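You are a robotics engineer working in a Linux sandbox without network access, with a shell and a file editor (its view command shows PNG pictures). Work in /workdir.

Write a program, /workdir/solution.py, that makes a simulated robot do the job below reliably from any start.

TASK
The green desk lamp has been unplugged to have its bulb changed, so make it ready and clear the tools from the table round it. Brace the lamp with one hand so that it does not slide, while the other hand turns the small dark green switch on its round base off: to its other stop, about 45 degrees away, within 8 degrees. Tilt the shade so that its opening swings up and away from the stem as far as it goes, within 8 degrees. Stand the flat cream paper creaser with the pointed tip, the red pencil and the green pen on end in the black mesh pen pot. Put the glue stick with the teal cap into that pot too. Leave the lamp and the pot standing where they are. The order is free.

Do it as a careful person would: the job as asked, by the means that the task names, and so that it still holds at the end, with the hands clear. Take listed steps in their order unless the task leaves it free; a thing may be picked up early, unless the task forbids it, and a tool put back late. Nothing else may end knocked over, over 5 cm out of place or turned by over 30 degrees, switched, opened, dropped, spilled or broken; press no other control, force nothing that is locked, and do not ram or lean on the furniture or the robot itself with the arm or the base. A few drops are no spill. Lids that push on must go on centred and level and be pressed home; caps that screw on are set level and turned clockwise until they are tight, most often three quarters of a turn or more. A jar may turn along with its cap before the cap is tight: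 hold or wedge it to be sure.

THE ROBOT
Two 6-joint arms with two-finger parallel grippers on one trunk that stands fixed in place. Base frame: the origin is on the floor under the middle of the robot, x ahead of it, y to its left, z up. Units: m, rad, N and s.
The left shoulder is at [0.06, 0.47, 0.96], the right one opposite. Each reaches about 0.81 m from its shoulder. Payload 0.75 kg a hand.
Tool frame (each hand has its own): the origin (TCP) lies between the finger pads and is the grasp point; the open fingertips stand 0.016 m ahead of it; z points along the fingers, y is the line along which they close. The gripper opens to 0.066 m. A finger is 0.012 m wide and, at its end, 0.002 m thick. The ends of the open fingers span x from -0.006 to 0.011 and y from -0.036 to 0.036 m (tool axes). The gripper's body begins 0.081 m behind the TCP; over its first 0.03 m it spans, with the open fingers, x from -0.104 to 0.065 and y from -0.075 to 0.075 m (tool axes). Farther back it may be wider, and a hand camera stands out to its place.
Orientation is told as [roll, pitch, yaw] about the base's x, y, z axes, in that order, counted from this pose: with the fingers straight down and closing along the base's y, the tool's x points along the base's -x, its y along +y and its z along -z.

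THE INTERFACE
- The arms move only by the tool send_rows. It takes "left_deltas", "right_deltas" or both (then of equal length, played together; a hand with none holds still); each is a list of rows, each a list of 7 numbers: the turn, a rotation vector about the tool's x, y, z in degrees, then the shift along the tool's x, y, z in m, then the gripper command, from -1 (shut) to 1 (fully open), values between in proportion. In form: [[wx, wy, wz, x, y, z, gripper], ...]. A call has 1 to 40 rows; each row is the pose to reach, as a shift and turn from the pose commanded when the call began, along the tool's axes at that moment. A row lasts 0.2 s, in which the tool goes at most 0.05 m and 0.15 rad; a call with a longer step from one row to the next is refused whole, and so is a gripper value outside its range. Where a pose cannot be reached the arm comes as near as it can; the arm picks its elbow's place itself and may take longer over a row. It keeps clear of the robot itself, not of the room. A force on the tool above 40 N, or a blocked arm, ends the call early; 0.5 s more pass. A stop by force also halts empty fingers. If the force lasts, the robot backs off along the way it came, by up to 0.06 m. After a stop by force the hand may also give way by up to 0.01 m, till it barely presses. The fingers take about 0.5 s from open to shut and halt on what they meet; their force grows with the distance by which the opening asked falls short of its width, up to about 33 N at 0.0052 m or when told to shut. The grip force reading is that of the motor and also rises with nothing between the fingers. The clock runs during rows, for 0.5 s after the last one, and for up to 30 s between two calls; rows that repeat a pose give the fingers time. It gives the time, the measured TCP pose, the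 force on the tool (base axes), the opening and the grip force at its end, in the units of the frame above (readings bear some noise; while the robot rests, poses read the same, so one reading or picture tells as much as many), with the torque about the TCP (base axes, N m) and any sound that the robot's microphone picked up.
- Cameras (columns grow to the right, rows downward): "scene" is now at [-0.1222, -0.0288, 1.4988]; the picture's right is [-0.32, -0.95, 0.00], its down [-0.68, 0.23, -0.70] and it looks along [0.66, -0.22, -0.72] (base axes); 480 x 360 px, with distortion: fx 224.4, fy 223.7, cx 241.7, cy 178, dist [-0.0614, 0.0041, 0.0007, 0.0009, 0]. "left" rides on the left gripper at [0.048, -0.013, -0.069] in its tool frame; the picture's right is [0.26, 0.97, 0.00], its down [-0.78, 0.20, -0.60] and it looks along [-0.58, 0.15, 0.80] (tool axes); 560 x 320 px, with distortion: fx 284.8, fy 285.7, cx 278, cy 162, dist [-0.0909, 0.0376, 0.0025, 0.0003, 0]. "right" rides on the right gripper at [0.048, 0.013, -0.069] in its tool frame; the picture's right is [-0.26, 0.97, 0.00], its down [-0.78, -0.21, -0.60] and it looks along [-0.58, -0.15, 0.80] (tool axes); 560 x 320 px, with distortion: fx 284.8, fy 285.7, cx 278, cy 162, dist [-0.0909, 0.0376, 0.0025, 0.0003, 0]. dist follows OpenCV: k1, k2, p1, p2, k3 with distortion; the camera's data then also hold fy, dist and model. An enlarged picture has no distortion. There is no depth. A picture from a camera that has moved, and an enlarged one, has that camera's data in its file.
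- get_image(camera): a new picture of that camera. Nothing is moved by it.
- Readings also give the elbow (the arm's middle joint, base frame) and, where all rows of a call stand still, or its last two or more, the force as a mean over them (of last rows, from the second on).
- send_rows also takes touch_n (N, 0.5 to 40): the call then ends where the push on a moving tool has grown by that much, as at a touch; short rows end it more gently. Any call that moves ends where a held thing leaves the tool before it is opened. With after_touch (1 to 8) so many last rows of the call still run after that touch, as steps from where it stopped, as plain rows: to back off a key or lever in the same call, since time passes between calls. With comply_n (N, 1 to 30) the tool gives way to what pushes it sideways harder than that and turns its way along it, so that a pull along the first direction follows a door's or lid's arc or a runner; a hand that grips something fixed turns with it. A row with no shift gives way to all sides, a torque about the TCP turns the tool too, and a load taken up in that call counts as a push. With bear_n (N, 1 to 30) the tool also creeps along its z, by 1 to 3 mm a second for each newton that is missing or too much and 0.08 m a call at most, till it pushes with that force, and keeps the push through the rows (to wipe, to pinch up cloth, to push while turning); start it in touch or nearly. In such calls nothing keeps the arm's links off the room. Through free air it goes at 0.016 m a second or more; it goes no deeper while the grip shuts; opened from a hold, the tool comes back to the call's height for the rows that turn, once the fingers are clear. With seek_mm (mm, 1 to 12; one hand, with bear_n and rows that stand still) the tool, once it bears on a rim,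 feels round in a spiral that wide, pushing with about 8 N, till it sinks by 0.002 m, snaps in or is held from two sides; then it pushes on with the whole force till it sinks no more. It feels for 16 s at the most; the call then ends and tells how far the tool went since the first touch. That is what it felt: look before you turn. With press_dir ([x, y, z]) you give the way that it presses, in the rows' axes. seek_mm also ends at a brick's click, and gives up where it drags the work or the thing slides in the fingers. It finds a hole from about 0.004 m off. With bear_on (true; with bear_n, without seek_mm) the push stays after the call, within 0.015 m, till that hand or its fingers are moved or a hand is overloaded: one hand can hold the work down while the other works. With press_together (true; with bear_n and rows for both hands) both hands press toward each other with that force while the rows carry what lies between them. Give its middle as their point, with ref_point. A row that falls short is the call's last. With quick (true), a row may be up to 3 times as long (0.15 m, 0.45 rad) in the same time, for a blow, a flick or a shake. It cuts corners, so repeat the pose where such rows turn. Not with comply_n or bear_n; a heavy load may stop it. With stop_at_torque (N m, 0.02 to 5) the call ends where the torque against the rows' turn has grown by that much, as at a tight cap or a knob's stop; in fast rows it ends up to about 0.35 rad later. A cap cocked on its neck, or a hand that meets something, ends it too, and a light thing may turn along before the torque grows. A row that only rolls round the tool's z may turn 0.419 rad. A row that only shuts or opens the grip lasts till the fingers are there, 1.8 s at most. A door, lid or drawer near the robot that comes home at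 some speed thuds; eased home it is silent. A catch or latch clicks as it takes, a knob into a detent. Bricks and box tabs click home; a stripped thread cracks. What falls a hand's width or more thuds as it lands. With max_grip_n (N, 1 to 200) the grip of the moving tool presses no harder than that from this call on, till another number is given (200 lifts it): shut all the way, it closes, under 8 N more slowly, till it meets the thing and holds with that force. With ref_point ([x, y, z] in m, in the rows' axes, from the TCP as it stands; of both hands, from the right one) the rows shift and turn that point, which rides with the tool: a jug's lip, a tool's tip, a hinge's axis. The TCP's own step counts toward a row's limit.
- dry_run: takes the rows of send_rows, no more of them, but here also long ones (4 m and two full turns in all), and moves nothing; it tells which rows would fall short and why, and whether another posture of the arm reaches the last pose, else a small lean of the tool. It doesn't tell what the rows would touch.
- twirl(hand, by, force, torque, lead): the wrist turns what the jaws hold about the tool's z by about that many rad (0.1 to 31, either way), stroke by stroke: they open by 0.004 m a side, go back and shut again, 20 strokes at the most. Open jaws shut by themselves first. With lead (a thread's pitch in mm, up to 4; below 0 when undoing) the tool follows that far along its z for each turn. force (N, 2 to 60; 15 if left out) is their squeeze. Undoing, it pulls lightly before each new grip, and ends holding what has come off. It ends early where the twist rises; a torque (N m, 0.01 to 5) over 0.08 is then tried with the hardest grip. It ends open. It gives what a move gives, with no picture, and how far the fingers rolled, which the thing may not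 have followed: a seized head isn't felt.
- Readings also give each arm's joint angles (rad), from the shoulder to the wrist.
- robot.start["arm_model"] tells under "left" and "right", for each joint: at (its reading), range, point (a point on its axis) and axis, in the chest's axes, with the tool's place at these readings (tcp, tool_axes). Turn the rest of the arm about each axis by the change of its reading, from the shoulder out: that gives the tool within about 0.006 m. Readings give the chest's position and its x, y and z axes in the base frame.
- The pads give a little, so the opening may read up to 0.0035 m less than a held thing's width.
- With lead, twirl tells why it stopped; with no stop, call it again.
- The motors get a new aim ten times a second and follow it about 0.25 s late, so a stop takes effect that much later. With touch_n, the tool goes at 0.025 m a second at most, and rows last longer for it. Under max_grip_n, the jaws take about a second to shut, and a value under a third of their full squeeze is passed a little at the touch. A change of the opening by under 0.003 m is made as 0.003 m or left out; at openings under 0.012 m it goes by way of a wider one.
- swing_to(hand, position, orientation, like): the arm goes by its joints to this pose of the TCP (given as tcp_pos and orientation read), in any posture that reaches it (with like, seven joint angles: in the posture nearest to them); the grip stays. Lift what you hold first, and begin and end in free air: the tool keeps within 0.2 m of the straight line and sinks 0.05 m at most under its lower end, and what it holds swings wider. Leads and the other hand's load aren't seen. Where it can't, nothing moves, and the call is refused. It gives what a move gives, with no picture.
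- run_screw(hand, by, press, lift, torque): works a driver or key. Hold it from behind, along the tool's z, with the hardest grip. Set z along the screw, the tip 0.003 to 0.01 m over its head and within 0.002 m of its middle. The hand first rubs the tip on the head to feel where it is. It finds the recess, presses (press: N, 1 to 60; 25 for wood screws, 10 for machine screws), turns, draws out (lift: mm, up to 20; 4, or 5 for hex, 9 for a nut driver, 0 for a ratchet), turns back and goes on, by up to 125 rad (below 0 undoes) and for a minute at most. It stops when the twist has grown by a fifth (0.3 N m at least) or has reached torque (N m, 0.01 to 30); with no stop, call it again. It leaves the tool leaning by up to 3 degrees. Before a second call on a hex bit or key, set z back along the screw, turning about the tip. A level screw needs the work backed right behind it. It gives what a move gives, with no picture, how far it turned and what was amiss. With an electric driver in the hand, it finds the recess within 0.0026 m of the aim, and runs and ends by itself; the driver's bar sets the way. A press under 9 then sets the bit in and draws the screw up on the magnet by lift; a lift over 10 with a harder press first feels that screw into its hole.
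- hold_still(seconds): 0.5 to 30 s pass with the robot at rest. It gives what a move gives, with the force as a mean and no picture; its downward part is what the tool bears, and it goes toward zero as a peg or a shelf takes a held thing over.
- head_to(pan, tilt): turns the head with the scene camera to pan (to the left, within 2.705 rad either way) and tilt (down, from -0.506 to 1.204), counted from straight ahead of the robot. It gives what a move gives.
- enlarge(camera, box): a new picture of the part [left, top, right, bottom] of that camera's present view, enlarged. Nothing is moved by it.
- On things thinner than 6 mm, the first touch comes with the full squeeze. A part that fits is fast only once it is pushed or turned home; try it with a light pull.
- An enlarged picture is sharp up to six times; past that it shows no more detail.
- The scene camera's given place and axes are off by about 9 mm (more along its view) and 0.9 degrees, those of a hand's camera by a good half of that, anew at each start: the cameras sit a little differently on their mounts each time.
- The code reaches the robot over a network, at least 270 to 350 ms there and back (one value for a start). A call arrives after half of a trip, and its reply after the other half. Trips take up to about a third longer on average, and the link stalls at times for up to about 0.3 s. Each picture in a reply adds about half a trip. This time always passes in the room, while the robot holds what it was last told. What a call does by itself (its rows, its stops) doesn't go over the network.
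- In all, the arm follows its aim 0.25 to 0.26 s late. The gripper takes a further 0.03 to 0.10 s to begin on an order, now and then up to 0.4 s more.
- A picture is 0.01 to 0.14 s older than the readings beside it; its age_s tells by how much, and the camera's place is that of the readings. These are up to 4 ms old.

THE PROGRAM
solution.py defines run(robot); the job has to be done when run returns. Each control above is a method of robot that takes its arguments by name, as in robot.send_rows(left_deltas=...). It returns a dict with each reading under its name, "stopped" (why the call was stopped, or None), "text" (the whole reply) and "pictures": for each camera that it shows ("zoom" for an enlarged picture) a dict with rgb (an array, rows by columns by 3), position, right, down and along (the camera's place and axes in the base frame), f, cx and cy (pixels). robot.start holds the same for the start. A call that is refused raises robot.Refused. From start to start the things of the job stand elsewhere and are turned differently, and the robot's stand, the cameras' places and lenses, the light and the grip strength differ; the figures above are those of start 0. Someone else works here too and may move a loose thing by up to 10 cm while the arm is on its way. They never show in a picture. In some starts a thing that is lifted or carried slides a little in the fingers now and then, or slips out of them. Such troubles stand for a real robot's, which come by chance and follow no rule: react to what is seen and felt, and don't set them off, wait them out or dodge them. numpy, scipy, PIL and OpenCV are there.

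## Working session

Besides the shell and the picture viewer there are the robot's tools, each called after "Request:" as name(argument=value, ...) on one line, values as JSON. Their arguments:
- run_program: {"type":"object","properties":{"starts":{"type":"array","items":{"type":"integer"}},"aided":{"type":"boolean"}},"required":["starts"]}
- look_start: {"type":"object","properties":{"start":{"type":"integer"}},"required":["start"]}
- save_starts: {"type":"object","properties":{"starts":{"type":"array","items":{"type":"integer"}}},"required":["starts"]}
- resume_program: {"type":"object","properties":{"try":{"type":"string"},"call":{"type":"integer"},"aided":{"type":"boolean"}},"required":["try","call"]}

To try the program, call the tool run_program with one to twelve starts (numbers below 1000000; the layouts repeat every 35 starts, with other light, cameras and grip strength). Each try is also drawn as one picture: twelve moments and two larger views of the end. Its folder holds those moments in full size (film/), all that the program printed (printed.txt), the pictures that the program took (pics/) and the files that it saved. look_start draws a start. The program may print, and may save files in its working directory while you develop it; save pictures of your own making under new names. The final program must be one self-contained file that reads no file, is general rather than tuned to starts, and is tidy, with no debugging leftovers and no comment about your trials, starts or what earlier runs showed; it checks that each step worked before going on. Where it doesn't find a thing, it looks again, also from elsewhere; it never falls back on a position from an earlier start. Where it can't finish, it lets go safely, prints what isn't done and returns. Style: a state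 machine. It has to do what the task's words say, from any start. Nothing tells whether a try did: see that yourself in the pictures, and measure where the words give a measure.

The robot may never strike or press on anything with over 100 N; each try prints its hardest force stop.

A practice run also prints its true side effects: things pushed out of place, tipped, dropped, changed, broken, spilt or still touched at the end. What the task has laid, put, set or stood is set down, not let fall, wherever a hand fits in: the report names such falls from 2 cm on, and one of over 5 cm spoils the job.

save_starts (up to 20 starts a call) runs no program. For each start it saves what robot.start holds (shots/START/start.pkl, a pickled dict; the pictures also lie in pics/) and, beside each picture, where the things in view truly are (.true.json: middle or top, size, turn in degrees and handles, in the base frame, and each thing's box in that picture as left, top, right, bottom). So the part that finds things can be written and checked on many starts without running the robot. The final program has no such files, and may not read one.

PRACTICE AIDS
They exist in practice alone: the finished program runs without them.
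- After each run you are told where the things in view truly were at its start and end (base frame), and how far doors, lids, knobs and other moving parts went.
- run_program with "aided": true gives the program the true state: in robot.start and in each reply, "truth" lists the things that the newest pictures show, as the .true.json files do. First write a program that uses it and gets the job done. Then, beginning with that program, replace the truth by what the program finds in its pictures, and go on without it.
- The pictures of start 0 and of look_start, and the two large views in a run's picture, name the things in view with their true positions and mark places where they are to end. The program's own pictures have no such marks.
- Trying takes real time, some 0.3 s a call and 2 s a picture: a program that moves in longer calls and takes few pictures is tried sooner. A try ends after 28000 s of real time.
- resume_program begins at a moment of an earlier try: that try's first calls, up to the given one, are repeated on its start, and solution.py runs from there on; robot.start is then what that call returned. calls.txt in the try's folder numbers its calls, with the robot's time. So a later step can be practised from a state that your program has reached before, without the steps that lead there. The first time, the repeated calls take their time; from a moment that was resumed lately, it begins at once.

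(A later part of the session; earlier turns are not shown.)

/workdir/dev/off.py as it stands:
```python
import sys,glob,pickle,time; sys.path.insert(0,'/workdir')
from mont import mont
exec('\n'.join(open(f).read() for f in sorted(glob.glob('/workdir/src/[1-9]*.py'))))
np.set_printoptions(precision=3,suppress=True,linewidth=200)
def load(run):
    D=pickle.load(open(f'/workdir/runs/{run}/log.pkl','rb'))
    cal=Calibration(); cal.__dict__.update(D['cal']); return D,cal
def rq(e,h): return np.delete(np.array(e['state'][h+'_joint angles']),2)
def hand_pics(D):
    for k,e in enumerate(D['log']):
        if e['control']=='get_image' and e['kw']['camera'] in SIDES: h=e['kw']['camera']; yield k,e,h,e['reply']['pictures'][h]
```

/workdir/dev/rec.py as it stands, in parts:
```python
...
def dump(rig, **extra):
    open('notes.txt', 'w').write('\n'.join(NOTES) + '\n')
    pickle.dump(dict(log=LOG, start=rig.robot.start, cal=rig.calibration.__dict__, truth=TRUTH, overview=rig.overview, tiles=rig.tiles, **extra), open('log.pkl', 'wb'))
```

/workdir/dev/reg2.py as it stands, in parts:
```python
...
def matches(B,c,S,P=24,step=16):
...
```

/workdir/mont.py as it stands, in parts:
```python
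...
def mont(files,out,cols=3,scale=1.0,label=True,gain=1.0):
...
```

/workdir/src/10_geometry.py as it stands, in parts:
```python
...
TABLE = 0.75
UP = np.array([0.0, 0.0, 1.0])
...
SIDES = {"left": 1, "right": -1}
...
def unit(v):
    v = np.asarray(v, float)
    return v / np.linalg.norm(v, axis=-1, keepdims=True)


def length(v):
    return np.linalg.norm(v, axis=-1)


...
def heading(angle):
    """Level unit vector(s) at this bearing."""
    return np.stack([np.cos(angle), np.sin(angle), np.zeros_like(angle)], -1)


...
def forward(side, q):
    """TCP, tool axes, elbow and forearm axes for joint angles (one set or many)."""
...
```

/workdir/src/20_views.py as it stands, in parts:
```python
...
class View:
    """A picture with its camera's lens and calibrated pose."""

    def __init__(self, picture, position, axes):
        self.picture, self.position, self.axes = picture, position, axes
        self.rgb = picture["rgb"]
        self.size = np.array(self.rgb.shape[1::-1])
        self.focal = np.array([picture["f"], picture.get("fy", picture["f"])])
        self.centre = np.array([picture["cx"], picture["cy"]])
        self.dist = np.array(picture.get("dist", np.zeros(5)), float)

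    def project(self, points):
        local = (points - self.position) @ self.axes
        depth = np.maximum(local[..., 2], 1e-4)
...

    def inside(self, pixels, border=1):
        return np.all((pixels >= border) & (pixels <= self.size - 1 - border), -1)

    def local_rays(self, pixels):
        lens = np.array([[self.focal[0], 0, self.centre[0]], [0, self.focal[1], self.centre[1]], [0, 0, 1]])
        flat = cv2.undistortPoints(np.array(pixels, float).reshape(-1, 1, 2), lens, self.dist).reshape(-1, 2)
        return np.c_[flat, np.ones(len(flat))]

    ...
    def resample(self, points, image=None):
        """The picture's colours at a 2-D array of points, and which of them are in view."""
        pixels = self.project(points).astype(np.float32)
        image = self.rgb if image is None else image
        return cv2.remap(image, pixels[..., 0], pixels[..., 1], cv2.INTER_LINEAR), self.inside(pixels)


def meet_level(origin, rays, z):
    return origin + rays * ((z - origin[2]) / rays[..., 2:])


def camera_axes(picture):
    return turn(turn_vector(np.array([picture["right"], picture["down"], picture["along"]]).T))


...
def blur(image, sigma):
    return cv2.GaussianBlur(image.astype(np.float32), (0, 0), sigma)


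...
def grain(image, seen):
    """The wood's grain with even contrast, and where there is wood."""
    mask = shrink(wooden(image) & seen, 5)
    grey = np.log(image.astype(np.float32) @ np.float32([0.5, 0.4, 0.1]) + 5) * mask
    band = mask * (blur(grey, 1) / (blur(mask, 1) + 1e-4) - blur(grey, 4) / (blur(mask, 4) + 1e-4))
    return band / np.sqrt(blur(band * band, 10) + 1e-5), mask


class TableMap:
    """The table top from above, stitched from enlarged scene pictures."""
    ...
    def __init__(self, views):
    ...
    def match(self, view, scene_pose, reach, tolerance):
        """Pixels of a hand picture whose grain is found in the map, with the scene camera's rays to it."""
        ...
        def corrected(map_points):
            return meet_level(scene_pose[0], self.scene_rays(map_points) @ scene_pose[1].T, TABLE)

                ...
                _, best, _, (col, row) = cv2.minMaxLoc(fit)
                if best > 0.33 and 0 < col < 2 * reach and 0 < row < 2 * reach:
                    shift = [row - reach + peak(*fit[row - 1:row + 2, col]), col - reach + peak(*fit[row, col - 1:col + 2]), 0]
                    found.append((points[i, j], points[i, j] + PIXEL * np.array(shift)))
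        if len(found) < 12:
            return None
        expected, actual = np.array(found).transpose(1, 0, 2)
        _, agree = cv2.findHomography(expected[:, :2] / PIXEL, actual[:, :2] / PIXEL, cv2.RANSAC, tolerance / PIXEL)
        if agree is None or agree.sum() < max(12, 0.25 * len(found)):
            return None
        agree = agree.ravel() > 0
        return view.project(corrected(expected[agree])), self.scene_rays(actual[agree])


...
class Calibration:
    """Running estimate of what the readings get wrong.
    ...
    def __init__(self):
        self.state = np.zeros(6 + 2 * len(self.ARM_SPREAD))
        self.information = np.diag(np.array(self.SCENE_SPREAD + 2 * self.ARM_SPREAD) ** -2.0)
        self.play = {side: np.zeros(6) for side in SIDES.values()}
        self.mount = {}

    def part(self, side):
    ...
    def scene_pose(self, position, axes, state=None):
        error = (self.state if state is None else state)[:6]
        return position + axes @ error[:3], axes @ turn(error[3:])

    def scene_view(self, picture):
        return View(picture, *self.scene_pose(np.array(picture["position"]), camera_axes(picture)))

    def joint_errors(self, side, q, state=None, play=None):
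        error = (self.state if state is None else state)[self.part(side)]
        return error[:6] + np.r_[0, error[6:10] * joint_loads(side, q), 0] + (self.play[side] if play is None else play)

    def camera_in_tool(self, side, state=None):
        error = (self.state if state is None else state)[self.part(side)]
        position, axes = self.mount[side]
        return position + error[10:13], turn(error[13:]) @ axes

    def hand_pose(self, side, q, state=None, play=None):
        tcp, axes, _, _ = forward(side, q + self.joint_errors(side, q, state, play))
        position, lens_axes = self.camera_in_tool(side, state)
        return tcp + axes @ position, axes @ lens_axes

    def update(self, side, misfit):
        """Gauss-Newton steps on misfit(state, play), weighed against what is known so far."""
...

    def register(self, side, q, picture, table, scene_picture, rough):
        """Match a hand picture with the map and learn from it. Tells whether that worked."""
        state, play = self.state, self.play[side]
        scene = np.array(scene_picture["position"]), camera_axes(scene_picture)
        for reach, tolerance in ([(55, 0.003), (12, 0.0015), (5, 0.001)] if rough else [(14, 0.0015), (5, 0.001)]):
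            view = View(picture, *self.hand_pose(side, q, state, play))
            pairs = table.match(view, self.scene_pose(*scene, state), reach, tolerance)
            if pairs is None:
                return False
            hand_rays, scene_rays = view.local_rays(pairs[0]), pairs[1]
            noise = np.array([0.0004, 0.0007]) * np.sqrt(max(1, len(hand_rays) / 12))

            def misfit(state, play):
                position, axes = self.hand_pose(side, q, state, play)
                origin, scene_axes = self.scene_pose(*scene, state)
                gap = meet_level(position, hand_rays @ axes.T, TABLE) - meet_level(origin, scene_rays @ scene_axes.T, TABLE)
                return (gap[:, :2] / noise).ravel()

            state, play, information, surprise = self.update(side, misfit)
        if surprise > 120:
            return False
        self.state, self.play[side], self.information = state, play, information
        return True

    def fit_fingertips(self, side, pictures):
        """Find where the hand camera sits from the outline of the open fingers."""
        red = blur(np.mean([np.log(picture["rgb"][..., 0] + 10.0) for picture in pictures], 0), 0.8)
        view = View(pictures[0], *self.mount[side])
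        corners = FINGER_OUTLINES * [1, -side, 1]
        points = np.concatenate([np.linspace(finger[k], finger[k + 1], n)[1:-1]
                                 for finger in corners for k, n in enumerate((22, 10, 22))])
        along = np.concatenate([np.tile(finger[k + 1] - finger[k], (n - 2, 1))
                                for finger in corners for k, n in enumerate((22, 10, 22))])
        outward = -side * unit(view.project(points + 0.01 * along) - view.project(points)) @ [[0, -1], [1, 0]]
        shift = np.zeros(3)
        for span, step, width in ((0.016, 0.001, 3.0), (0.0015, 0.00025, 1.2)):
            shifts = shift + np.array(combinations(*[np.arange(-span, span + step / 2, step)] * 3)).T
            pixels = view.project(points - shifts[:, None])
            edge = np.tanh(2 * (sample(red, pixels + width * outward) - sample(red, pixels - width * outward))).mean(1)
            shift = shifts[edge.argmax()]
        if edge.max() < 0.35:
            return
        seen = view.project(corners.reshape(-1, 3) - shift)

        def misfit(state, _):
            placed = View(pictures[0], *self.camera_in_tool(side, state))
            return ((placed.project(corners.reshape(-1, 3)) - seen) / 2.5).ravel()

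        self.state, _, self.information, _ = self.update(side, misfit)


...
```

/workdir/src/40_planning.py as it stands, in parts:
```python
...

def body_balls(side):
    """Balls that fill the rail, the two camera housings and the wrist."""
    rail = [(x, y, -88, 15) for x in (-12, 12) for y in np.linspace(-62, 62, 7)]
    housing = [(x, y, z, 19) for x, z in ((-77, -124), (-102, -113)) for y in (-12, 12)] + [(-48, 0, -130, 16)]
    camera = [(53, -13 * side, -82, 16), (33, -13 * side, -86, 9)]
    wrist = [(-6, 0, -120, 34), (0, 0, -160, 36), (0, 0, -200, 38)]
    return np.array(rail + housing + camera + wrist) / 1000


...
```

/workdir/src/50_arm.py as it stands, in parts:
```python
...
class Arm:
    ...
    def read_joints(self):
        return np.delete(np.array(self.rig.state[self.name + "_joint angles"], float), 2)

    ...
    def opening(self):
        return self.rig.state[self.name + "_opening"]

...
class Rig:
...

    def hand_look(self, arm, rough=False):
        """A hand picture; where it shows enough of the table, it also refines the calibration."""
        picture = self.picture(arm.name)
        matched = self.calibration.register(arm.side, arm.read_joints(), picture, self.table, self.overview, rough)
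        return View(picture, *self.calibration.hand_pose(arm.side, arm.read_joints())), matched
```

```bash
cd /workdir; cat runs/007_start*/notes.txt; cat dev/t5.py dev/t6.py; cat mont.py truth.py; ls runs/007_start4 runs/007_start4/pics; ls shots/0 shots/0/pics; cat shots/0/pics/000_scene.true.json | head -c 3000
```

```text
left 0 False jump [0. 0. 0.] 0.2950
left 1 False jump [0. 0. 0.] 0.2499
left 2 False jump [0. 0. 0.] 0.2276
right 0 True jump [ -5.947  -11.0911  -2.7059] 0.7672
right 1 True jump [-3.4899  0.0406 -2.1876] 0.5052
right 2 True jump [ 0.5006 -1.0539  0.6639] 0.3574
left 0 True jump [-1.1925  6.8665  1.3557] 0.5651
left 1 True jump [-5.8262 -3.5648 -3.1021] 0.4029
left 2 True jump [0.1674 0.877  0.2663] 0.5188
right 0 True jump [-1.9095  5.2068  0.3254] 0.8713
right 1 True jump [ 1.2696 -1.3903  1.1081] 0.4622
right 2 True jump [ 0.6172  0.784  -0.0928] 0.5254
left 0 True jump [-2.3577 -6.7383  2.4884] 1.0598
left 1 True jump [ 0.9497  1.4603 -0.8454] 0.5605
left 2 True jump [-0.2832 -1.3589 -2.3468] 0.4890
right 0 True jump [-1.3342 -7.3489 -0.2419] 0.6460
right 1 True jump [-1.2498 -0.8371 -1.0437] 0.4450
right 2 True jump [-1.0388  0.3975 -0.4143] 0.4862
left 0 True jump [-1.7341 -5.3385 -0.5519] 0.8986
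left 1 True jump [ 2.7124  3.5733 -0.2262] 0.5067
left 2 True jump [-1.8438 -2.8071 -0.9389] 0.5435
right 0 True jump [-2.835   2.8987 -0.712 ] 0.8005
right 1 True jump [-0.5488 -1.5106 -0.7291] 0.3457
right 2 True jump [0.3683 0.4738 0.3744] 0.5459
left 0 True jump [-3.676  -7.5372 -1.2708] 0.8266
left 1 True jump [2.3969 1.3213 0.6423] 0.6660
left 2 True jump [-2.0425 -1.8293  1.3302] 0.3697
right 0 True jump [-5.5398  6.3046  0.3802] 0.9329
right 1 True jump [-1.7033  1.4621 -1.213 ] 0.4498
right 2 True jump [ 2.557  -1.8735 -0.1734] 0.5059
left 0 True jump [-0.4589 -1.2403  3.1814] 0.6747
left 1 True jump [-0.1288  2.1632 -0.73  ] 0.4401
left 2 True jump [ 1.9153 -1.2009 -0.879 ] 0.4423
right 0 True jump [ 2.638  -4.7382  0.9383] 0.7848
right 1 True jump [-1.5289  1.1265 -0.724 ] 0.3786
right 2 True jump [1.2352 2.2067 0.4651] 0.3566
from off import *
A=pickle.load(open('lampviews.pkl','rb'))
def green(rgb):
    r,g,b=np.moveaxis(blur(rgb,0.7),-1,0); return (g>r*1.0)&(b<0.62*g)&(g>14)
def hull_distance(view,part,pix):
    h=cv2.convexHull(view.project(part).astype(np.float32),returnPoints=False).ravel(); h=view.project(part)[h]
    e=np.roll(h,-1,0)-h; n=np.c_[e[:,1],-e[:,0]]/(length(e)[:,None]+1e-12)
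    return (pix@n.T-(h*n).sum(1)).max(1)
def circ(c,ax,r,n=40):
    ax=unit(ax); u=unit(np.cross(ax,[0.03,1,0.01])); v=np.cross(ax,u); t=np.linspace(0,2*np.pi,n,endpoint=False)[:,None]
    return c+r*(np.cos(t)*u+np.sin(t)*v)
ZS=[.06,.13,.2,.26,.30,.33,.345]
x0=dict(base=[85.5,18,80,21,60,30],stem=[0,0,0,0,-12,0,-25,0,-27,0,-20,0,-10,0],sr=[7],sh=[0,0,370,35,0],prof=[20,45,27,50,40,80,52,130,58],lev=[13.7,-66.6,22,26,-75,55,3.2])
keys=list(x0); X0=np.concatenate([x0[k] for k in keys]).astype(float)
def un(x):
    o={};i=0
    for k in keys: o[k]=x[i:i+len(x0[k])]/1000; i+=len(x0[k])
    return o
def parts(x):
    m=un(x); b=m['base']; P=[]
    P.append(np.r_[circ(UP*.003,UP,b[0],64),circ(UP*b[1],UP,b[0],64),circ(UP*b[3],UP,b[2],64)]); P.append(np.r_[circ(UP*.02,UP,b[4]),circ(UP*b[5],UP,.04)])
    S=np.c_[m['stem'].reshape(-1,2),ZS]
    for a,c in zip(S,S[1:]): P.append(np.r_[circ(a,c-a,m['sr'][0],12),circ(c,c-a,m['sr'][0],12)])
    o=m['sh'][:3]; ax=about_z(np.radians(m['sh'][4]*1000))@about_y(-np.radians(m['sh'][3]*1000))@-UP; p=m['prof']
    P.append(np.r_[circ(o,ax,p[0]),circ(o+ax*p[1],ax,p[2])]); P.append(np.r_[circ(o+ax*p[1],ax,p[2]),circ(o+ax*p[3],ax,p[4]),circ(o+ax*p[5],ax,p[6]),circ(o+ax*p[7],ax,p[8])])
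    l=m['lev']; P.append(np.r_[circ(l[:3],l[3:6]-l[:3],l[6],12),circ(l[3:6],l[3:6]-l[:3],l[6],12)])
    return P
V=[]
runs=sorted({a[0] for a in A})
for run,pic,pos,ax,T in A:
    v=View(pic,pos,ax); m=green(v.rgb); m=cv2.morphologyEx(m.astype(np.uint8),cv2.MORPH_OPEN,np.ones((3,3)))
    cs=cv2.findContours(m,cv2.RETR_EXTERNAL,cv2.CHAIN_APPROX_NONE)[0]; pix=np.concatenate([c[:,0] for c in cs if len(c)>80]).astype(float)
    dark=~shrink((v.rgb.max(-1).astype(int)-v.rgb.min(-1)>14)|(v.rgb.max(-1)>110),7)&~shrink(m,1)
    dark=cv2.dilate(shrink(dark,9).astype(np.uint8),np.ones((17,17)))>0
    pix=pix[v.inside(pix,3)&~dark[pix[:,1].astype(int),pix[:,0].astype(int)]][::2]
    L=T['green desk lamp']; V.append((v,pix,at_height(L['centre'],TABLE),np.radians(L['yaw']-90),runs.index(run)))
def place(P,c,y): R=about_z(y); return [p@R.T+c for p in P]
n=len(X0)
def res(x):
    P=parts(x[:n]); o=[(x[:n]-X0)/60,x[n:]/1.5]
    for v,pix,c,y,k in V:
        e=x[n+4*k:n+4*k+4]
        d=np.min([hull_distance(v,p,pix) for p in place(P,c+e[:3]/1000,y+e[3]*.005)],0)+0.5
        o.append(d*length(v.position-c-.1*UP)/v.focal[0]*1000)
    return np.concatenate(o)
x=np.r_[X0,np.zeros(12)]
for fs in(4,0.8): x=least_squares(res,x,loss='cauchy',f_scale=fs,max_nfev=12,diff_step=None).x
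for k,v in un(x[:n]).items(): print(k,(v*1000).round(1))
print(x[n:].reshape(-1,4))
out=[]
for v,pix,c,y,k in V:
    e=x[n+4*k:n+4*k+4]; im=v.rgb[...,::-1].copy()
    for p in place(parts(x[:n]),c+e[:3]/1000,y+e[3]*.005): cv2.polylines(im,[(cv2.convexHull(v.project(p).astype(np.float32))*16).astype(np.int32)],True,(255,0,255),1,cv2.LINE_AA,4)
    out.append(im)
mont([out[i] for i in(3,7,8,9,11,12,17,20,21)],'/workdir/v/a.png',3,1)
from off import *
A=pickle.load(open('lampviews.pkl','rb')); out=[];o2=[]
for i in(2,5,6,7,8,10,11,14,15,17,19,20):
    run,pic,pos,ax,T=A[i]; v=View(pic,pos,ax); L=T['green desk lamp']
    p=at_height(L['centre'],TABLE)+about_z(np.radians(L['yaw']-90))@[.018,-.07,.042]; u=v.project(p); s=0.04*v.focal[0]/length(p-pos)
    M=np.float32([[s/80,0,u[0]-s],[0,s/80,u[1]-s]]); im=cv2.warpAffine(v.rgb,M,(160,160),flags=cv2.INTER_CUBIC|cv2.WARP_INVERSE_MAP)
    f=blur(im,1.5)+3; out.append(im[...,::-1]); o2.append(cv2.cvtColor(np.clip(np.log(f[...,1]/f[...,0])*400,0,255).astype(np.uint8),8))
mont(out+o2,'/workdir/v/a.png',12,1)
import cv2,numpy as np,sys,os
def mont(files,out,cols=3,scale=1.0,label=True,gain=1.0):
    ims=[]
    for f in files:
        im=cv2.imread(f) if isinstance(f,str) else f.copy()
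        if gain!=1: im=np.clip(255*(im/255.)**(1/gain),0,255).astype(np.uint8)
        if scale!=1: im=cv2.resize(im,None,fx=scale,fy=scale,interpolation=cv2.INTER_AREA if scale<1 else cv2.INTER_CUBIC)
        if label and isinstance(f,str): cv2.putText(im,os.path.basename(f)[:-4],(3,14),0,0.5,(0,255,255),1)
        ims.append(im)
    h=max(i.shape[0] for i in ims); w=max(i.shape[1] for i in ims)
    rows=(len(ims)+cols-1)//cols
    o=np.zeros((rows*h,cols*w,3),np.uint8)
    for k,i in enumerate(ims): o[k//cols*h:k//cols*h+i.shape[0],k%cols*w:k%cols*w+i.shape[1]]=i
    cv2.imwrite(out,o)
if __name__=='__main__':
    mont(sys.argv[4:],sys.argv[1],int(sys.argv[2]),float(sys.argv[3]),gain=float(os.environ.get('G',1)))
import json,pickle
def truth(s):
    T={}
    for c in ['scene','left','right']:
        for t in json.load(open(f'/workdir/shots/{s}/pics/000_{c}.true.json'))['things']: T[t['name']]=t
    return T
def start(s): return pickle.load(open(f'/workdir/shots/{s}/start.pkl','rb'))
runs/007_start4:
calls.txt
film
film.png
log.pkl
notes.txt
pics
printed.txt
solution.py

runs/007_start4/pics:
000_left.json
000_left.png
000_right.json
000_right.png
000_scene.json
000_scene.png
002_scene.json
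002_scene.png
003_zoom.json
003_zoom.png
004_zoom.json
004_zoom.png
005_zoom.json
005_zoom.png
006_zoom.json
006_zoom.png
007_zoom.json
007_zoom.png
008_zoom.json
008_zoom.png
009_zoom.json
009_zoom.png
010_zoom.json
010_zoom.png
013_left.json
013_left.png
014_left.json
014_left.png
017_left.json
017_left.png
020_left.json
020_left.png
024_right.json
024_right.png
025_right.json
025_right.png
028_right.json
028_right.png
031_right.json
031_right.png
033_scene.json
033_scene.png
034_zoom.json
034_zoom.png
035_zoom.json
035_zoom.png
036_zoom.json
036_zoom.png
shots/0:
pics
start.pkl

shots/0/pics:
000_left.json
000_left.png
000_left.true.json
000_right.json
000_right.png
000_right.true.json
000_scene.json
000_scene.png
000_scene.true.json
{"time_s": 0.0, "things": [{"name": "green desk lamp", "centre": [0.53, -0.03, 0.939], "size": [0.171, 0.171, 0.379], "yaw": -90.0, "tilt": 0, "foot_top_z": [0.75, 1.129], "box": [172, 121, 214, 217]}, {"name": "lamp switch", "centre": [0.512, 0.039, 0.79], "moves": "turns", "axis": [0.57, 0.82, -0.01], "pivot": [0.516, 0.036, 0.774], "now": 45.0, "shut_open": [0.0, 45.0]}, {"name": "lamp shade", "centre": [0.492, -0.05, 1.063], "moves": "turns", "axis": [0.0, -1.0, 0.02], "pivot": [0.53, -0.03, 1.125], "now": 0.1, "shut_open": [-35.0, 20.0], "box": [169, 121, 208, 165]}, {"name": "bone folder", "centre": [0.522, -0.172, 0.752], "size": [0.17, 0.022, 0.005], "yaw": 163.0, "tilt": 0, "foot_top_z": [0.75, 0.755], "box": [223, 179, 229, 210]}, {"name": "pen pot", "centre": [0.44, 0.14, 0.799], "size": [0.08, 0.08, 0.098], "yaw": 108.0, "tilt": 0, "foot_top_z": [0.75, 0.848], "box": [134, 205, 165, 238]}, {"name": "pencil", "centre": [0.321, 0.111, 0.754], "size": [0.172, 0.008, 0.008], "yaw": 112.0, "tilt": 0, "foot_top_z": [0.75, 0.758], "box":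 [139, 239, 185, 271]}, {"name": "pen", "centre": [0.353, -0.069, 0.755], "size": [0.142, 0.012, 0.01], "yaw": 175.0, "tilt": 0, "foot_top_z": [0.75, 0.76], "box": [208, 216, 216, 250]}, {"name": "glue stick", "centre": [0.411, -0.014, 0.798], "size": [0.025, 0.024, 0.097], "yaw": 170.0, "tilt": 0, "foot_top_z": [0.75, 0.847], "box": [188, 207, 198, 227]}]}
```

```bash
cd /workdir; cat > dev/t7.py <<'EOF'
from off import *
out=[]
for s in (4,11,15,26,27,30):
    D,cal=load(f'007_start{s}')
    T=TableMap([cal.scene_view(t) for t in D['tiles']])
    out.append(T.image[::-1,::-1,::-1][150:,100:-100])
mont(out,'/workdir/v/a.png',2,0.9,gain=1.3)
EOF
cd dev; python3 t7.py
```

```text
(no output)
```

View /workdir/v/a.png

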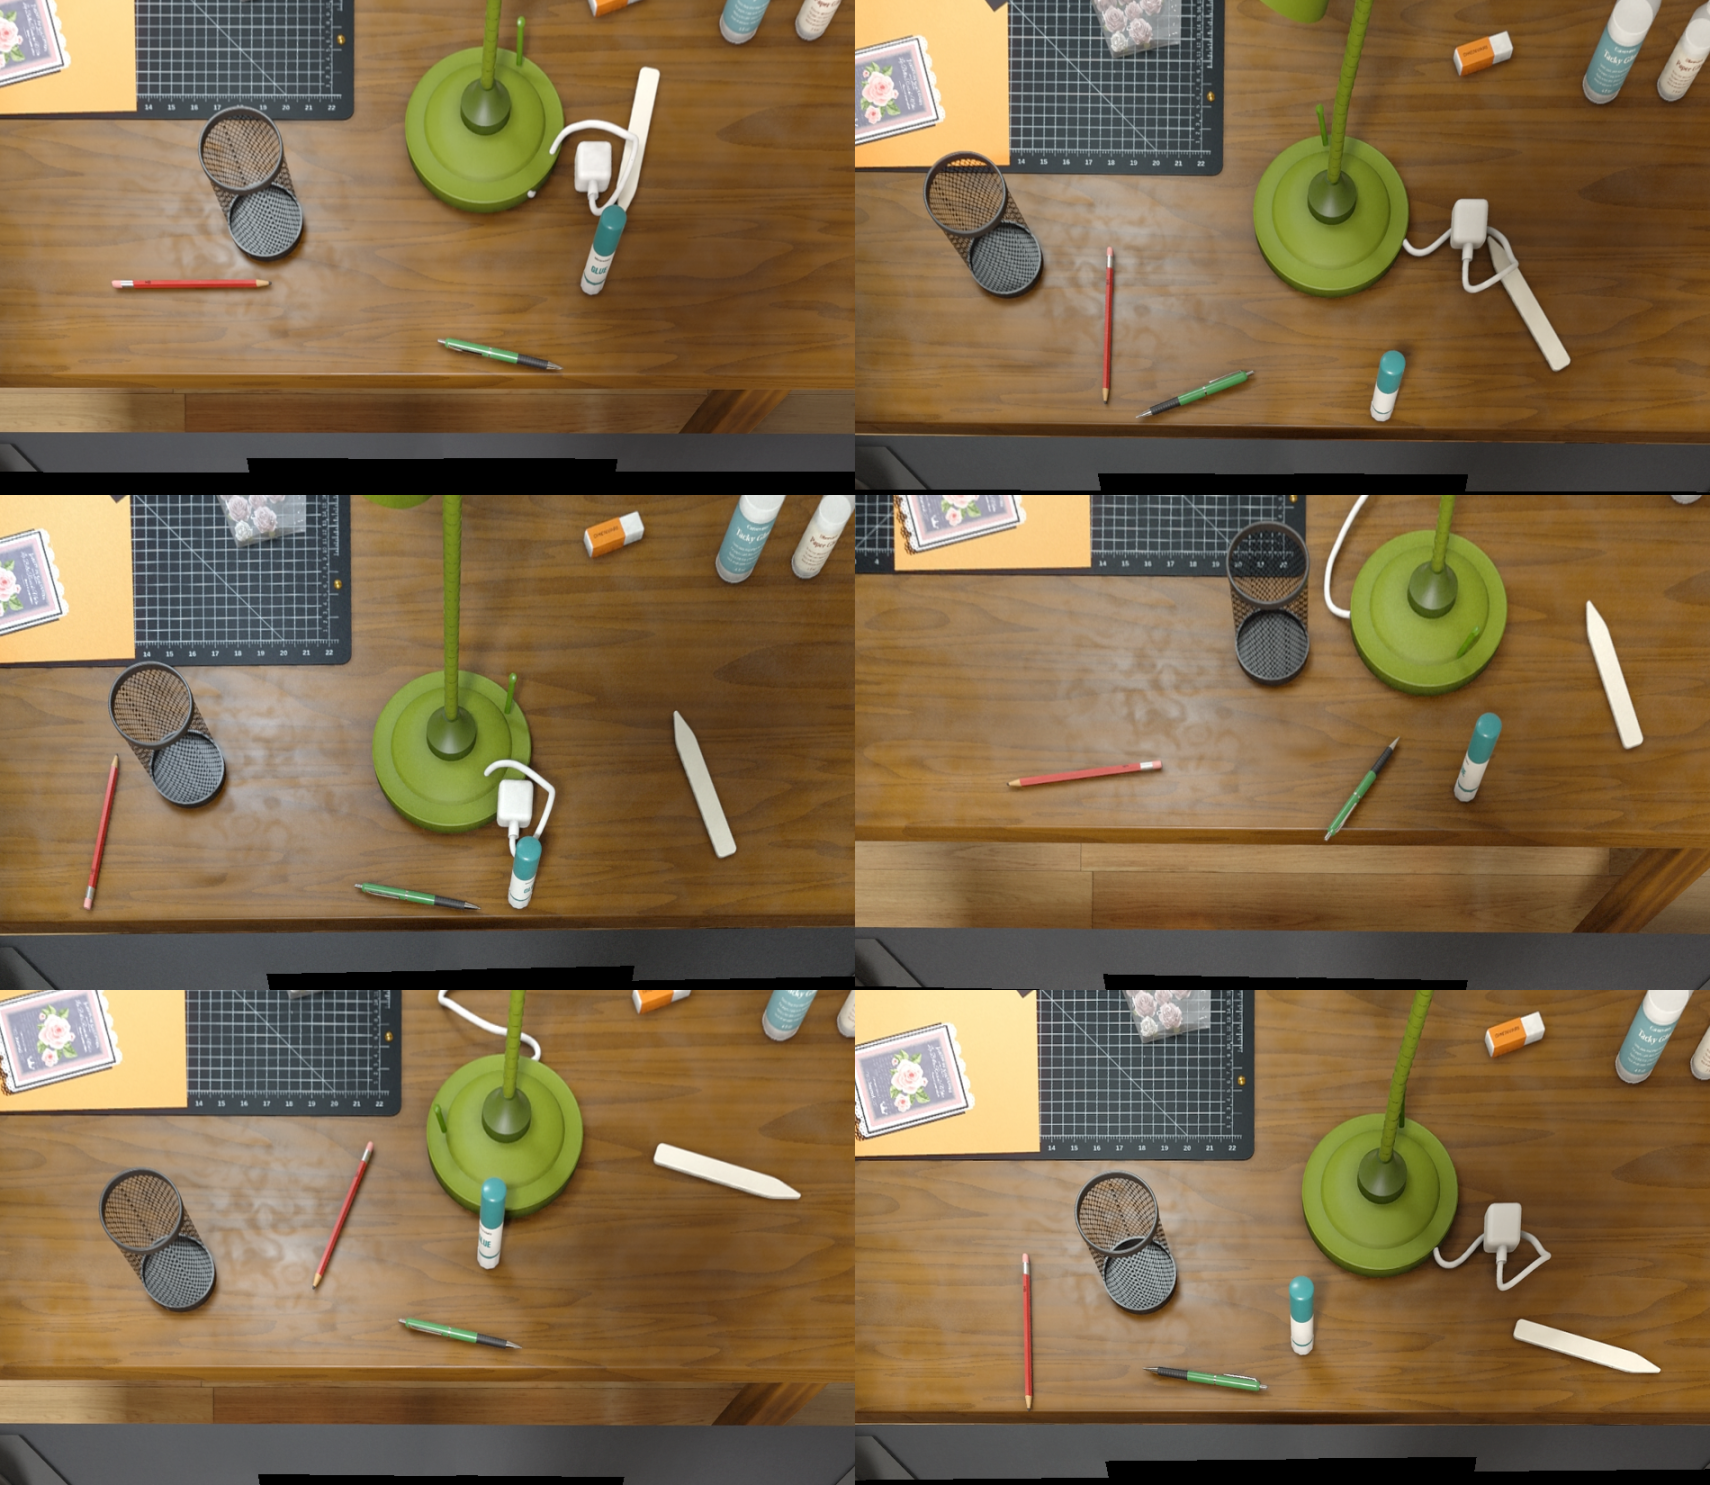

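```bash
cd /workdir; cat > dev/t7.py <<'EOF'
from off import *
D,cal=load('007_start11')
out=[p['rgb'][...,::-1] for k,e,h,p in hand_pics(D)]
mont(out,'/workdir/v/a.png',4,0.7)
EOF
cd dev; python3 t7.py
```

```text
(no output)
```

View /workdir/v/a.png

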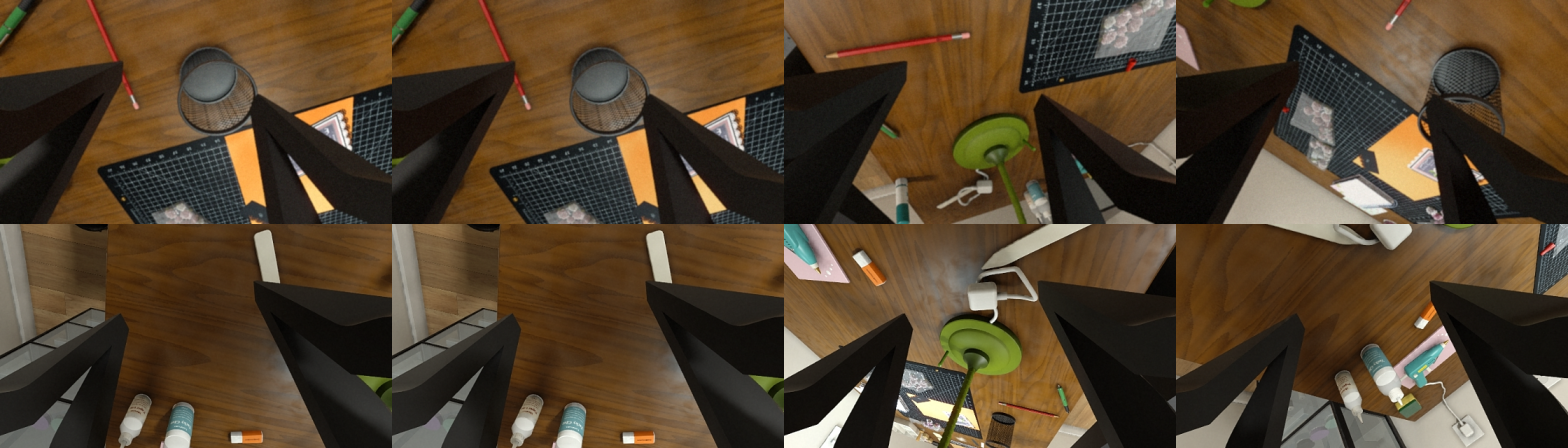

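```bash
cd /workdir; cat > dev/t7.py <<'EOF'
from off import *
D,cal=load('007_start11')
hp=list(hand_pics(D))
k,e,h,p=hp[1]
cal.state,cal.play=e['cal']; 
T=TableMap([cal.scene_view(t) for t in D['tiles']])
v=View(p,*cal.hand_pose(1,rq(e,h)))
pts=T.points[0:450,500:1100]
im,seen=v.resample(pts); band,mask=grain(im,seen&(length(pts-v.position)<0.48))
g=lambda b:cv2.cvtColor(np.clip(128+50*b,0,255).astype(np.uint8),8)
mont([im[...,::-1],T.image[0:450,500:1100,::-1],g(band),g(T.grain[0:450,500:1100])],'/workdir/v/a.png',2,1)
print(cal.state)
EOF
cd dev; python3 t7.py
```

```text
[ 0.     0.     0.     0.     0.     0.     0.     0.     0.     0.     0.     0.     0.     0.     0.     0.     0.     0.002  0.001 -0.     0.    -0.     0.     0.     0.     0.     0.     0.
  0.     0.     0.     0.     0.     0.     0.     0.     0.     0.   ]
```

View /workdir/v/a.png

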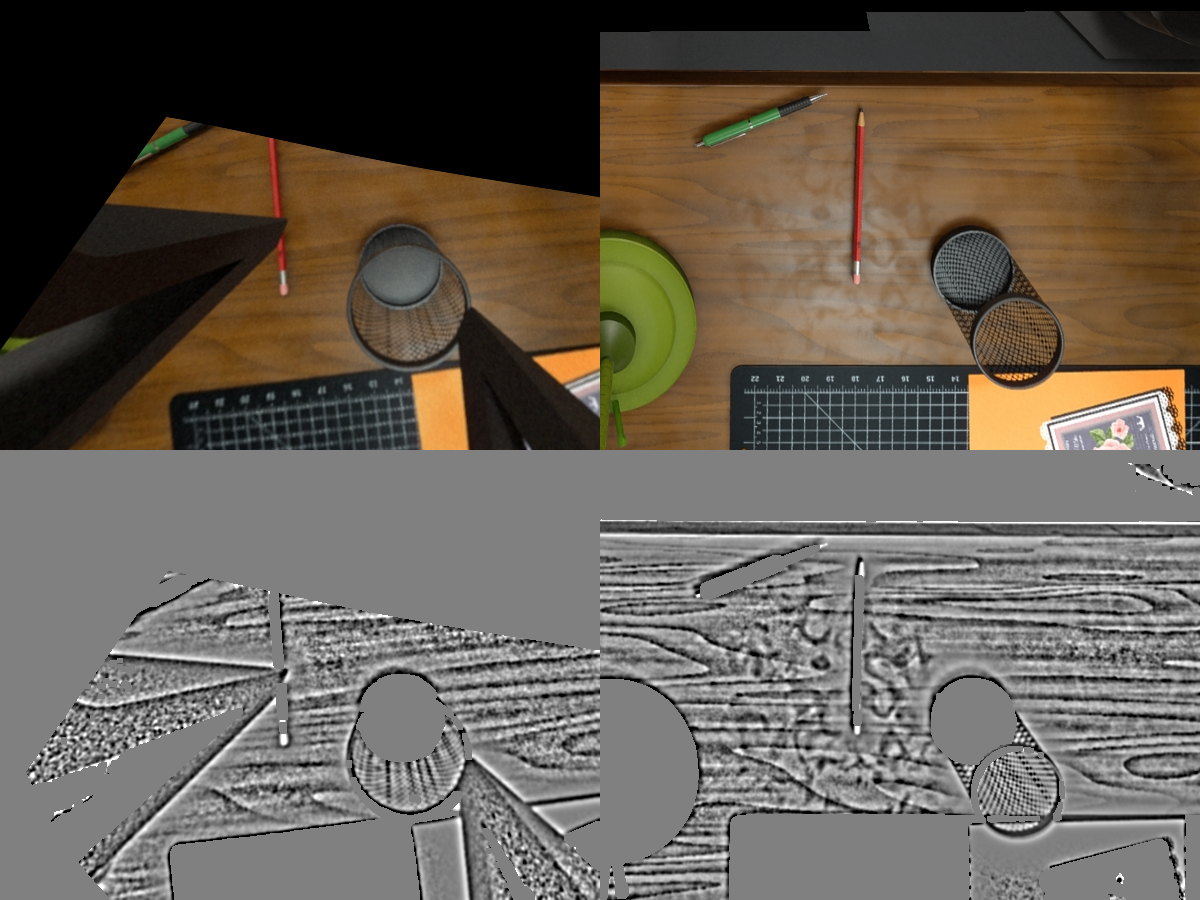

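```bash
cd /workdir; python3 - <<'EOF'
import re
s=open('src/20_views.py').read()
s=s.replace('''        self.dist = np.array(picture.get("dist", np.zeros(5)), float)

    def project''','''        self.dist = np.array(picture.get("dist", np.zeros(5)), float)
        self.clear = np.ones(self.rgb.shape[:2], np.uint8) if clear is None else clear

    def project''').replace('''    def __init__(self, picture, position, axes):
        self.picture,''','''    def __init__(self, picture, position, axes, clear=None):
        self.picture,''')
s=s.replace('''    def inside(self, pixels, border=1):
        return np.all((pixels >= border) & (pixels <= self.size - 1 - border), -1)
''','''    def outline(self, points):
        """The outline of a convex solid in the picture."""
        ahead = points[(points - self.position) @ self.axes[:, 2] > 0.004]
        return cv2.convexHull(np.round(self.project(ahead)).astype(np.int32)) if len(ahead) > 2 else None

    def hide(self, solids):
        """Mark what lies behind these convex solids as unseen."""
        for outline in map(self.outline, solids):
            if outline is not None:
                cv2.fillConvexPoly(self.clear, outline, 0)
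        return self
''')
s=s.replace('''        return cv2.remap(image, pixels[..., 0], pixels[..., 1], cv2.INTER_LINEAR), self.inside(pixels)
''','''        return (cv2.remap(image, pixels, None, cv2.INTER_LINEAR, borderMode=cv2.BORDER_REPLICATE),
                cv2.remap(self.clear, pixels, None, cv2.INTER_NEAREST) > 0)
''').replace('''and which of them are in view."""''','''and which of them are seen."""''')
s=s.replace('''        if agree is None or agree.sum() < max(12, 0.25 * len(found)):
            return None
        agree = agree.ravel() > 0
        return view.project(corrected(expected[agree])), self.scene_rays(actual[agree])
''','''        if agree is None or agree.sum() < max(12, 0.2 * len(found)):
            return None
        agree = agree.ravel() > 0
        return view.local_rays(view.project(corrected(expected[agree]))), self.scene_rays(actual[agree])
''')
a=s.index('    def register('); b=s.index('    def fit_fingertips')
s=s[:a]+'''    def register(self, side, q, picture, clear, table, scene_picture):
        """Match a hand picture with the map and learn from it. Tells whether that worked."""
        state, play = self.state, self.play[side]
        scene = np.array(scene_picture["position"]), camera_axes(scene_picture)
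        stages = [(14, 0.0015, [0]), (5, 0.001, [0])]
        if self.matches[side] < 2:
            stages.insert(0, (55, 0.002, [0] if self.matches[side] else np.arange(-0.12, 0.13, 0.04)))
        for reach, tolerance, rolls in stages:
            views = [View(picture, *self.hand_pose(side, q + roll * np.eye(6)[5], state, play), clear) for roll in rolls]
            found = [table.match(view, self.scene_pose(*scene, state), reach, tolerance) for view in views]
            if not any(found):
                return False
            hand_rays, scene_rays = max(filter(None, found), key=lambda pairs: len(pairs[0]))
            noise = np.array([0.0004, 0.0007]) * np.sqrt(max(1, len(hand_rays) / 12))

            def misfit(state, play):
                position, axes = self.hand_pose(side, q, state, play)
                origin, scene_axes = self.scene_pose(*scene, state)
                gap = meet_level(position, hand_rays @ axes.T, TABLE) - meet_level(origin, scene_rays @ scene_axes.T, TABLE)
                return (gap[:, :2] / noise).ravel()

            state, play, information, surprise = self.update(side, misfit)
        if surprise > 120:
            return False
        self.state, self.play[side], self.information = state, play, information
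        self.matches[side] += 1
        return True

'''+s[b:]
s=s.replace('''        self.mount = {}
''','''        self.matches = {side: 0 for side in SIDES.values()}
        self.mount = {}
''')
open('src/20_views.py','w').write(s)

s=open('src/40_planning.py').read()
s=s.replace('''def body_balls(side):''','''def finger_solids(opening):
    """Corners of two wedges that cover the fingers with a little to spare."""
    sections = np.array([(19, -5, 12, 5), (-20, -21, 21, 22), (-58, -36, 36, 29)]) / 1000
    sections = np.concatenate([np.linspace(a, b, 6) for a, b in zip(sections, sections[1:])])
    wedge = np.array([(x, opening / 2 + y, z) for z, back, front, thick in sections for x in (back, front) for y in (-0.004, thick)])
    return np.array([wedge, wedge * [1, -1, 1]])


def body_balls(side):''')
open('src/40_planning.py','w').write(s)

s=open('src/50_arm.py').read()
a=s.index('    def hand_look')
s=s[:a]+'''    def hand_look(self, arm):
        """A hand picture; where it shows enough of the table, it also refines the calibration."""
        picture, q = self.picture(arm.name), arm.read_joints()
        clear = View(picture, *self.calibration.camera_in_tool(arm.side)).hide(finger_solids(arm.opening())).clear
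        matched = self.calibration.register(arm.side, q, picture, clear, self.table, self.overview)
        return View(picture, *self.calibration.hand_pose(arm.side, q), clear), matched
'''
open('src/50_arm.py','w').write(s)
EOF
cat >> dev/off.py <<'EOF'
def recal(run,verbose=True):
    """replay calibration offline"""
    D,old=load(run); cal=Calibration(); cal.mount=old.mount
    T=TableMap([cal.scene_view(t) for t in D['tiles']]); done=set(); V=[]; prev=None; msg=[]
    for k,e,h,p in hand_pics(D):
        s=SIDES[h]; q=rq(e,h)
        if s not in done: cal.fit_fingertips(s,[p]); done.add(s)
        if prev is not None and np.abs(q-prev).max()<1e-3: continue
        prev=q
        clear=View(p,*cal.camera_in_tool(s)).hide(finger_solids(e['state'][h+'_opening'])).clear
        b=forward(s,q+cal.joint_errors(s,q))[0]
        ok=cal.register(s,q,p,clear,T,D['overview']); a=forward(s,q+cal.joint_errors(s,q))[0]
        msg.append(f"{h[0]}:{length(a-b)*1000:.1f}" if ok else h[0]+':FAIL'); V.append((s,q,p,clear,cal.play[s].copy(),ok))
    if verbose: print(run,' '.join(msg))
    return D,cal,[View(p,*cal.hand_pose(s,q,None,pl),c) for s,q,p,c,pl,ok in V]
EOF
cat > dev/t7.py <<'EOF'
from off import *
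import os
C={}
for r in sorted(os.listdir('/workdir/runs')):
    if r[:3] in('006','007'):
        t=time.time(); D,cal,V=recal(r); C[r]=(cal.__dict__,[(v.picture,v.position,v.axes,v.clear) for v in V])
pickle.dump(C,open('recal.pkl','wb'))
mont([(v.rgb[...,::-1]*.6+(1-v.clear[...,None])*[90,0,0]).astype(np.uint8) for v in V[::3]],'/workdir/v/a.png',2,0.7,gain=1.5)
EOF
cd dev; time python3 t7.py
```

```text
006_start0 l:11.2 l:2.5 l:2.3 r:11.2 r:2.3 r:1.9 l:1.0 r:1.1
006_start3 l:5.6 l:5.4 l:6.1 r:3.4 r:5.3 r:2.2 l:4.9 r:1.0 r:3.1 r:2.4 r:FAIL r:1.2
006_start6 l:14.5 l:4.2 l:5.9 r:7.7 r:5.3 r:1.4 l:0.8 r:1.7 r:0.9 r:2.9 r:FAIL r:2.3
007_start11 l:1.5 l:8.0 l:3.5 r:9.1 r:4.6 r:1.6
007_start15 l:6.5 l:9.5 l:6.6 r:6.2 r:1.0 r:2.3
007_start26 l:8.0 l:3.1 l:2.7 r:7.7 r:1.7 r:1.3
007_start27 l:7.4 l:3.1 l:5.0 r:7.7 r:2.5 r:2.8
007_start30 l:8.7 l:2.7 l:2.5 r:8.5 r:2.1 r:3.6
007_start4 l:3.8 l:2.8 l:2.0 r:5.7 r:2.1 r:2.8
real	1m28.103s
user	1m19.350s
sys	0m11.791s
```

View /workdir/v/a.png

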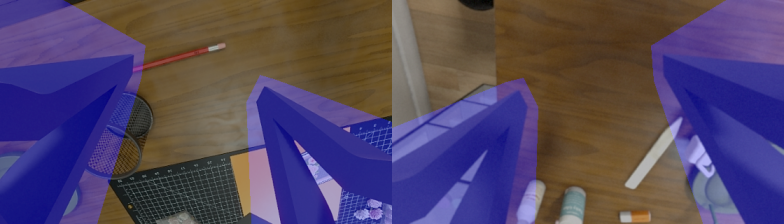

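```bash
cd /workdir; sed -i 's/sections = np.array(\[(19, -5, 12, 5), (-20, -21, 21, 22), (-58, -36, 36, 29)\]) \/ 1000/sections = np.array([(18, -4, 10, 4), (-20, -20, 18, 21), (-58, -35, 33, 28)]) \/ 1000/; s/for y in (-0.004, thick)/for y in (-0.0025, thick)/' src/40_planning.py
cat >> dev/off.py <<'EOF'
def cached():
    C=pickle.load(open('/workdir/dev/recal.pkl','rb'))
    for r,(c,V) in C.items():
        D,cal=load(r); cal.__dict__.update(c)
        yield r,D,cal,[View(*v) for v in V]
def truth0(D):
    T={t['name']:t for t in D['start']['truth']}
    for e in D['log'][:14]:
        for t in e['reply'].get('truth',[]): T.setdefault(t['name'],t)
    for k,t in D['truth'].items(): T.setdefault(k,t)
    return T
EOF
cat > dev/t8.py <<'EOF'
from off import *
out=[]
for r,D,cal,V in cached():
    T=truth0(D); M=TableMap([cal.scene_view(t) for t in D['tiles']]); row=[]
    f=np.log(blur(M.image,0.7)+4.); F=np.stack([f[...,1]-f[...,0],f[...,2]-f[...,1],f.mean(-1)],-1)
    w=np.median(F[M.wood],0); msg=f'{r} wood {w.round(2)} p98 {np.percentile(F[M.wood][:,2],98):.2f}'
    for n in('pencil','pen','bone folder'):
        c=np.array(T[n]['centre']); a=heading(np.radians(T[n]['yaw'])); b=np.cross(UP,a)
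        P=c+np.linspace(-.1,.1,400)[None,:,None]*a+np.linspace(-.02,.02,80)[:,None,None]*b
        ims=[cal.scene_view(t).resample(P) for t in D['tiles']]; im=max(ims,key=lambda i:i[1].sum())[0]; row.append(im[...,::-1])
    c=np.array(T['glue stick']['centre']); a=UP; b=unit(np.cross(UP,c-M.origin))
    P=c+np.linspace(-.1,.1,400)[None,:,None]*a+np.linspace(-.02,.02,80)[:,None,None]*b
    ims=[cal.scene_view(t).resample(P) for t in D['tiles']]; im=max(ims,key=lambda i:i[1].sum())[0]; row.append(im[...,::-1])
    for im,pts in zip(row,([200],[180],[200],[170,270])):
        f=np.log(blur(im[...,::-1],1.4)+4.); G=np.stack([f[...,1]-f[...,0],f[...,2]-f[...,1],f.mean(-1)],-1)
        for p in pts:
            col=G[25:55,p]; k=length(col-G[5,p]).argmax(); msg+=' '+str(col[k].round(2))
    print(msg); out+=row
mont(out,'/workdir/v/a.png',4,1)
EOF
cd dev; time python3 t8.py
```

```text
006_start0 wood [-0.45 -0.71  4.31] p98 5.34 [-1.57 -0.16  4.24] [ 0.09 -0.14  5.21] [ 0.   -0.02  5.55] [ 0.   -0.01  5.55] [0.62 0.01 5.07]
006_start3 wood [-0.4  -0.69  4.08] p98 5.14 [-0.89 -1.07  3.41] [-0.55 -1.25  3.18] [-0.07 -0.1   5.19] [-0.05 -0.06  5.29] [ 0.82 -0.    4.63]
006_start6 wood [-0.4  -0.73  4.16] p98 5.26 [-1.18 -0.69  3.46] [ 0.35 -0.4   4.68] [-0.05 -0.14  5.23] [-0.06 -0.12  5.08] [ 0.88 -0.11  4.02]
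007_start11 wood [-0.39 -0.7   4.14] p98 5.24 [-1.42 -0.48  3.8 ] [ 0.41 -0.42  4.66] [-0.06 -0.13  5.16] [ 0.98 -0.03  4.43] [ 0.85 -0.02  4.65]
007_start15 wood [-0.35 -0.66  4.18] p98 5.30 [-1.57 -0.36  3.73] [ 0.25 -0.2   5.15] [-0.   -0.11  5.22] [ 0.03 -0.03  5.46] [0.9  0.01 4.73]
007_start26 wood [-0.38 -0.69  4.27] p98 5.25 [-0.95 -0.54  3.81] [ 0.08 -0.16  5.16] [-0.03 -0.1   5.47] [-0.06 -0.11  5.17] [ 0.89 -0.03  4.52]
007_start27 wood [-0.38 -0.7   4.27] p98 5.31 [-0.76 -0.05  4.8 ] [ 0.06 -0.07  5.44] [-0.46 -0.8   3.99] [-0.01 -0.04  5.47] [0.49 0.02 5.12]
007_start30 wood [-0.38 -0.71  4.26] p98 5.35 [-1.29 -0.21  4.2 ] [-0.32 -0.85  3.77] [-0.04 -0.11  5.45] [-0.03 -0.06  5.48] [ 0.89 -0.01  4.73]
007_start4 wood [-0.37 -0.65  4.28] p98 5.29 [-0.95 -1.18  3.57] [ 0.15 -0.13  5.33] [-0.02 -0.02  5.45] [-0.05 -0.06  5.26] [ 0.97 -0.02  4.3 ]
real	0m10.899s
user	0m9.737s
sys	0m1.821s
```

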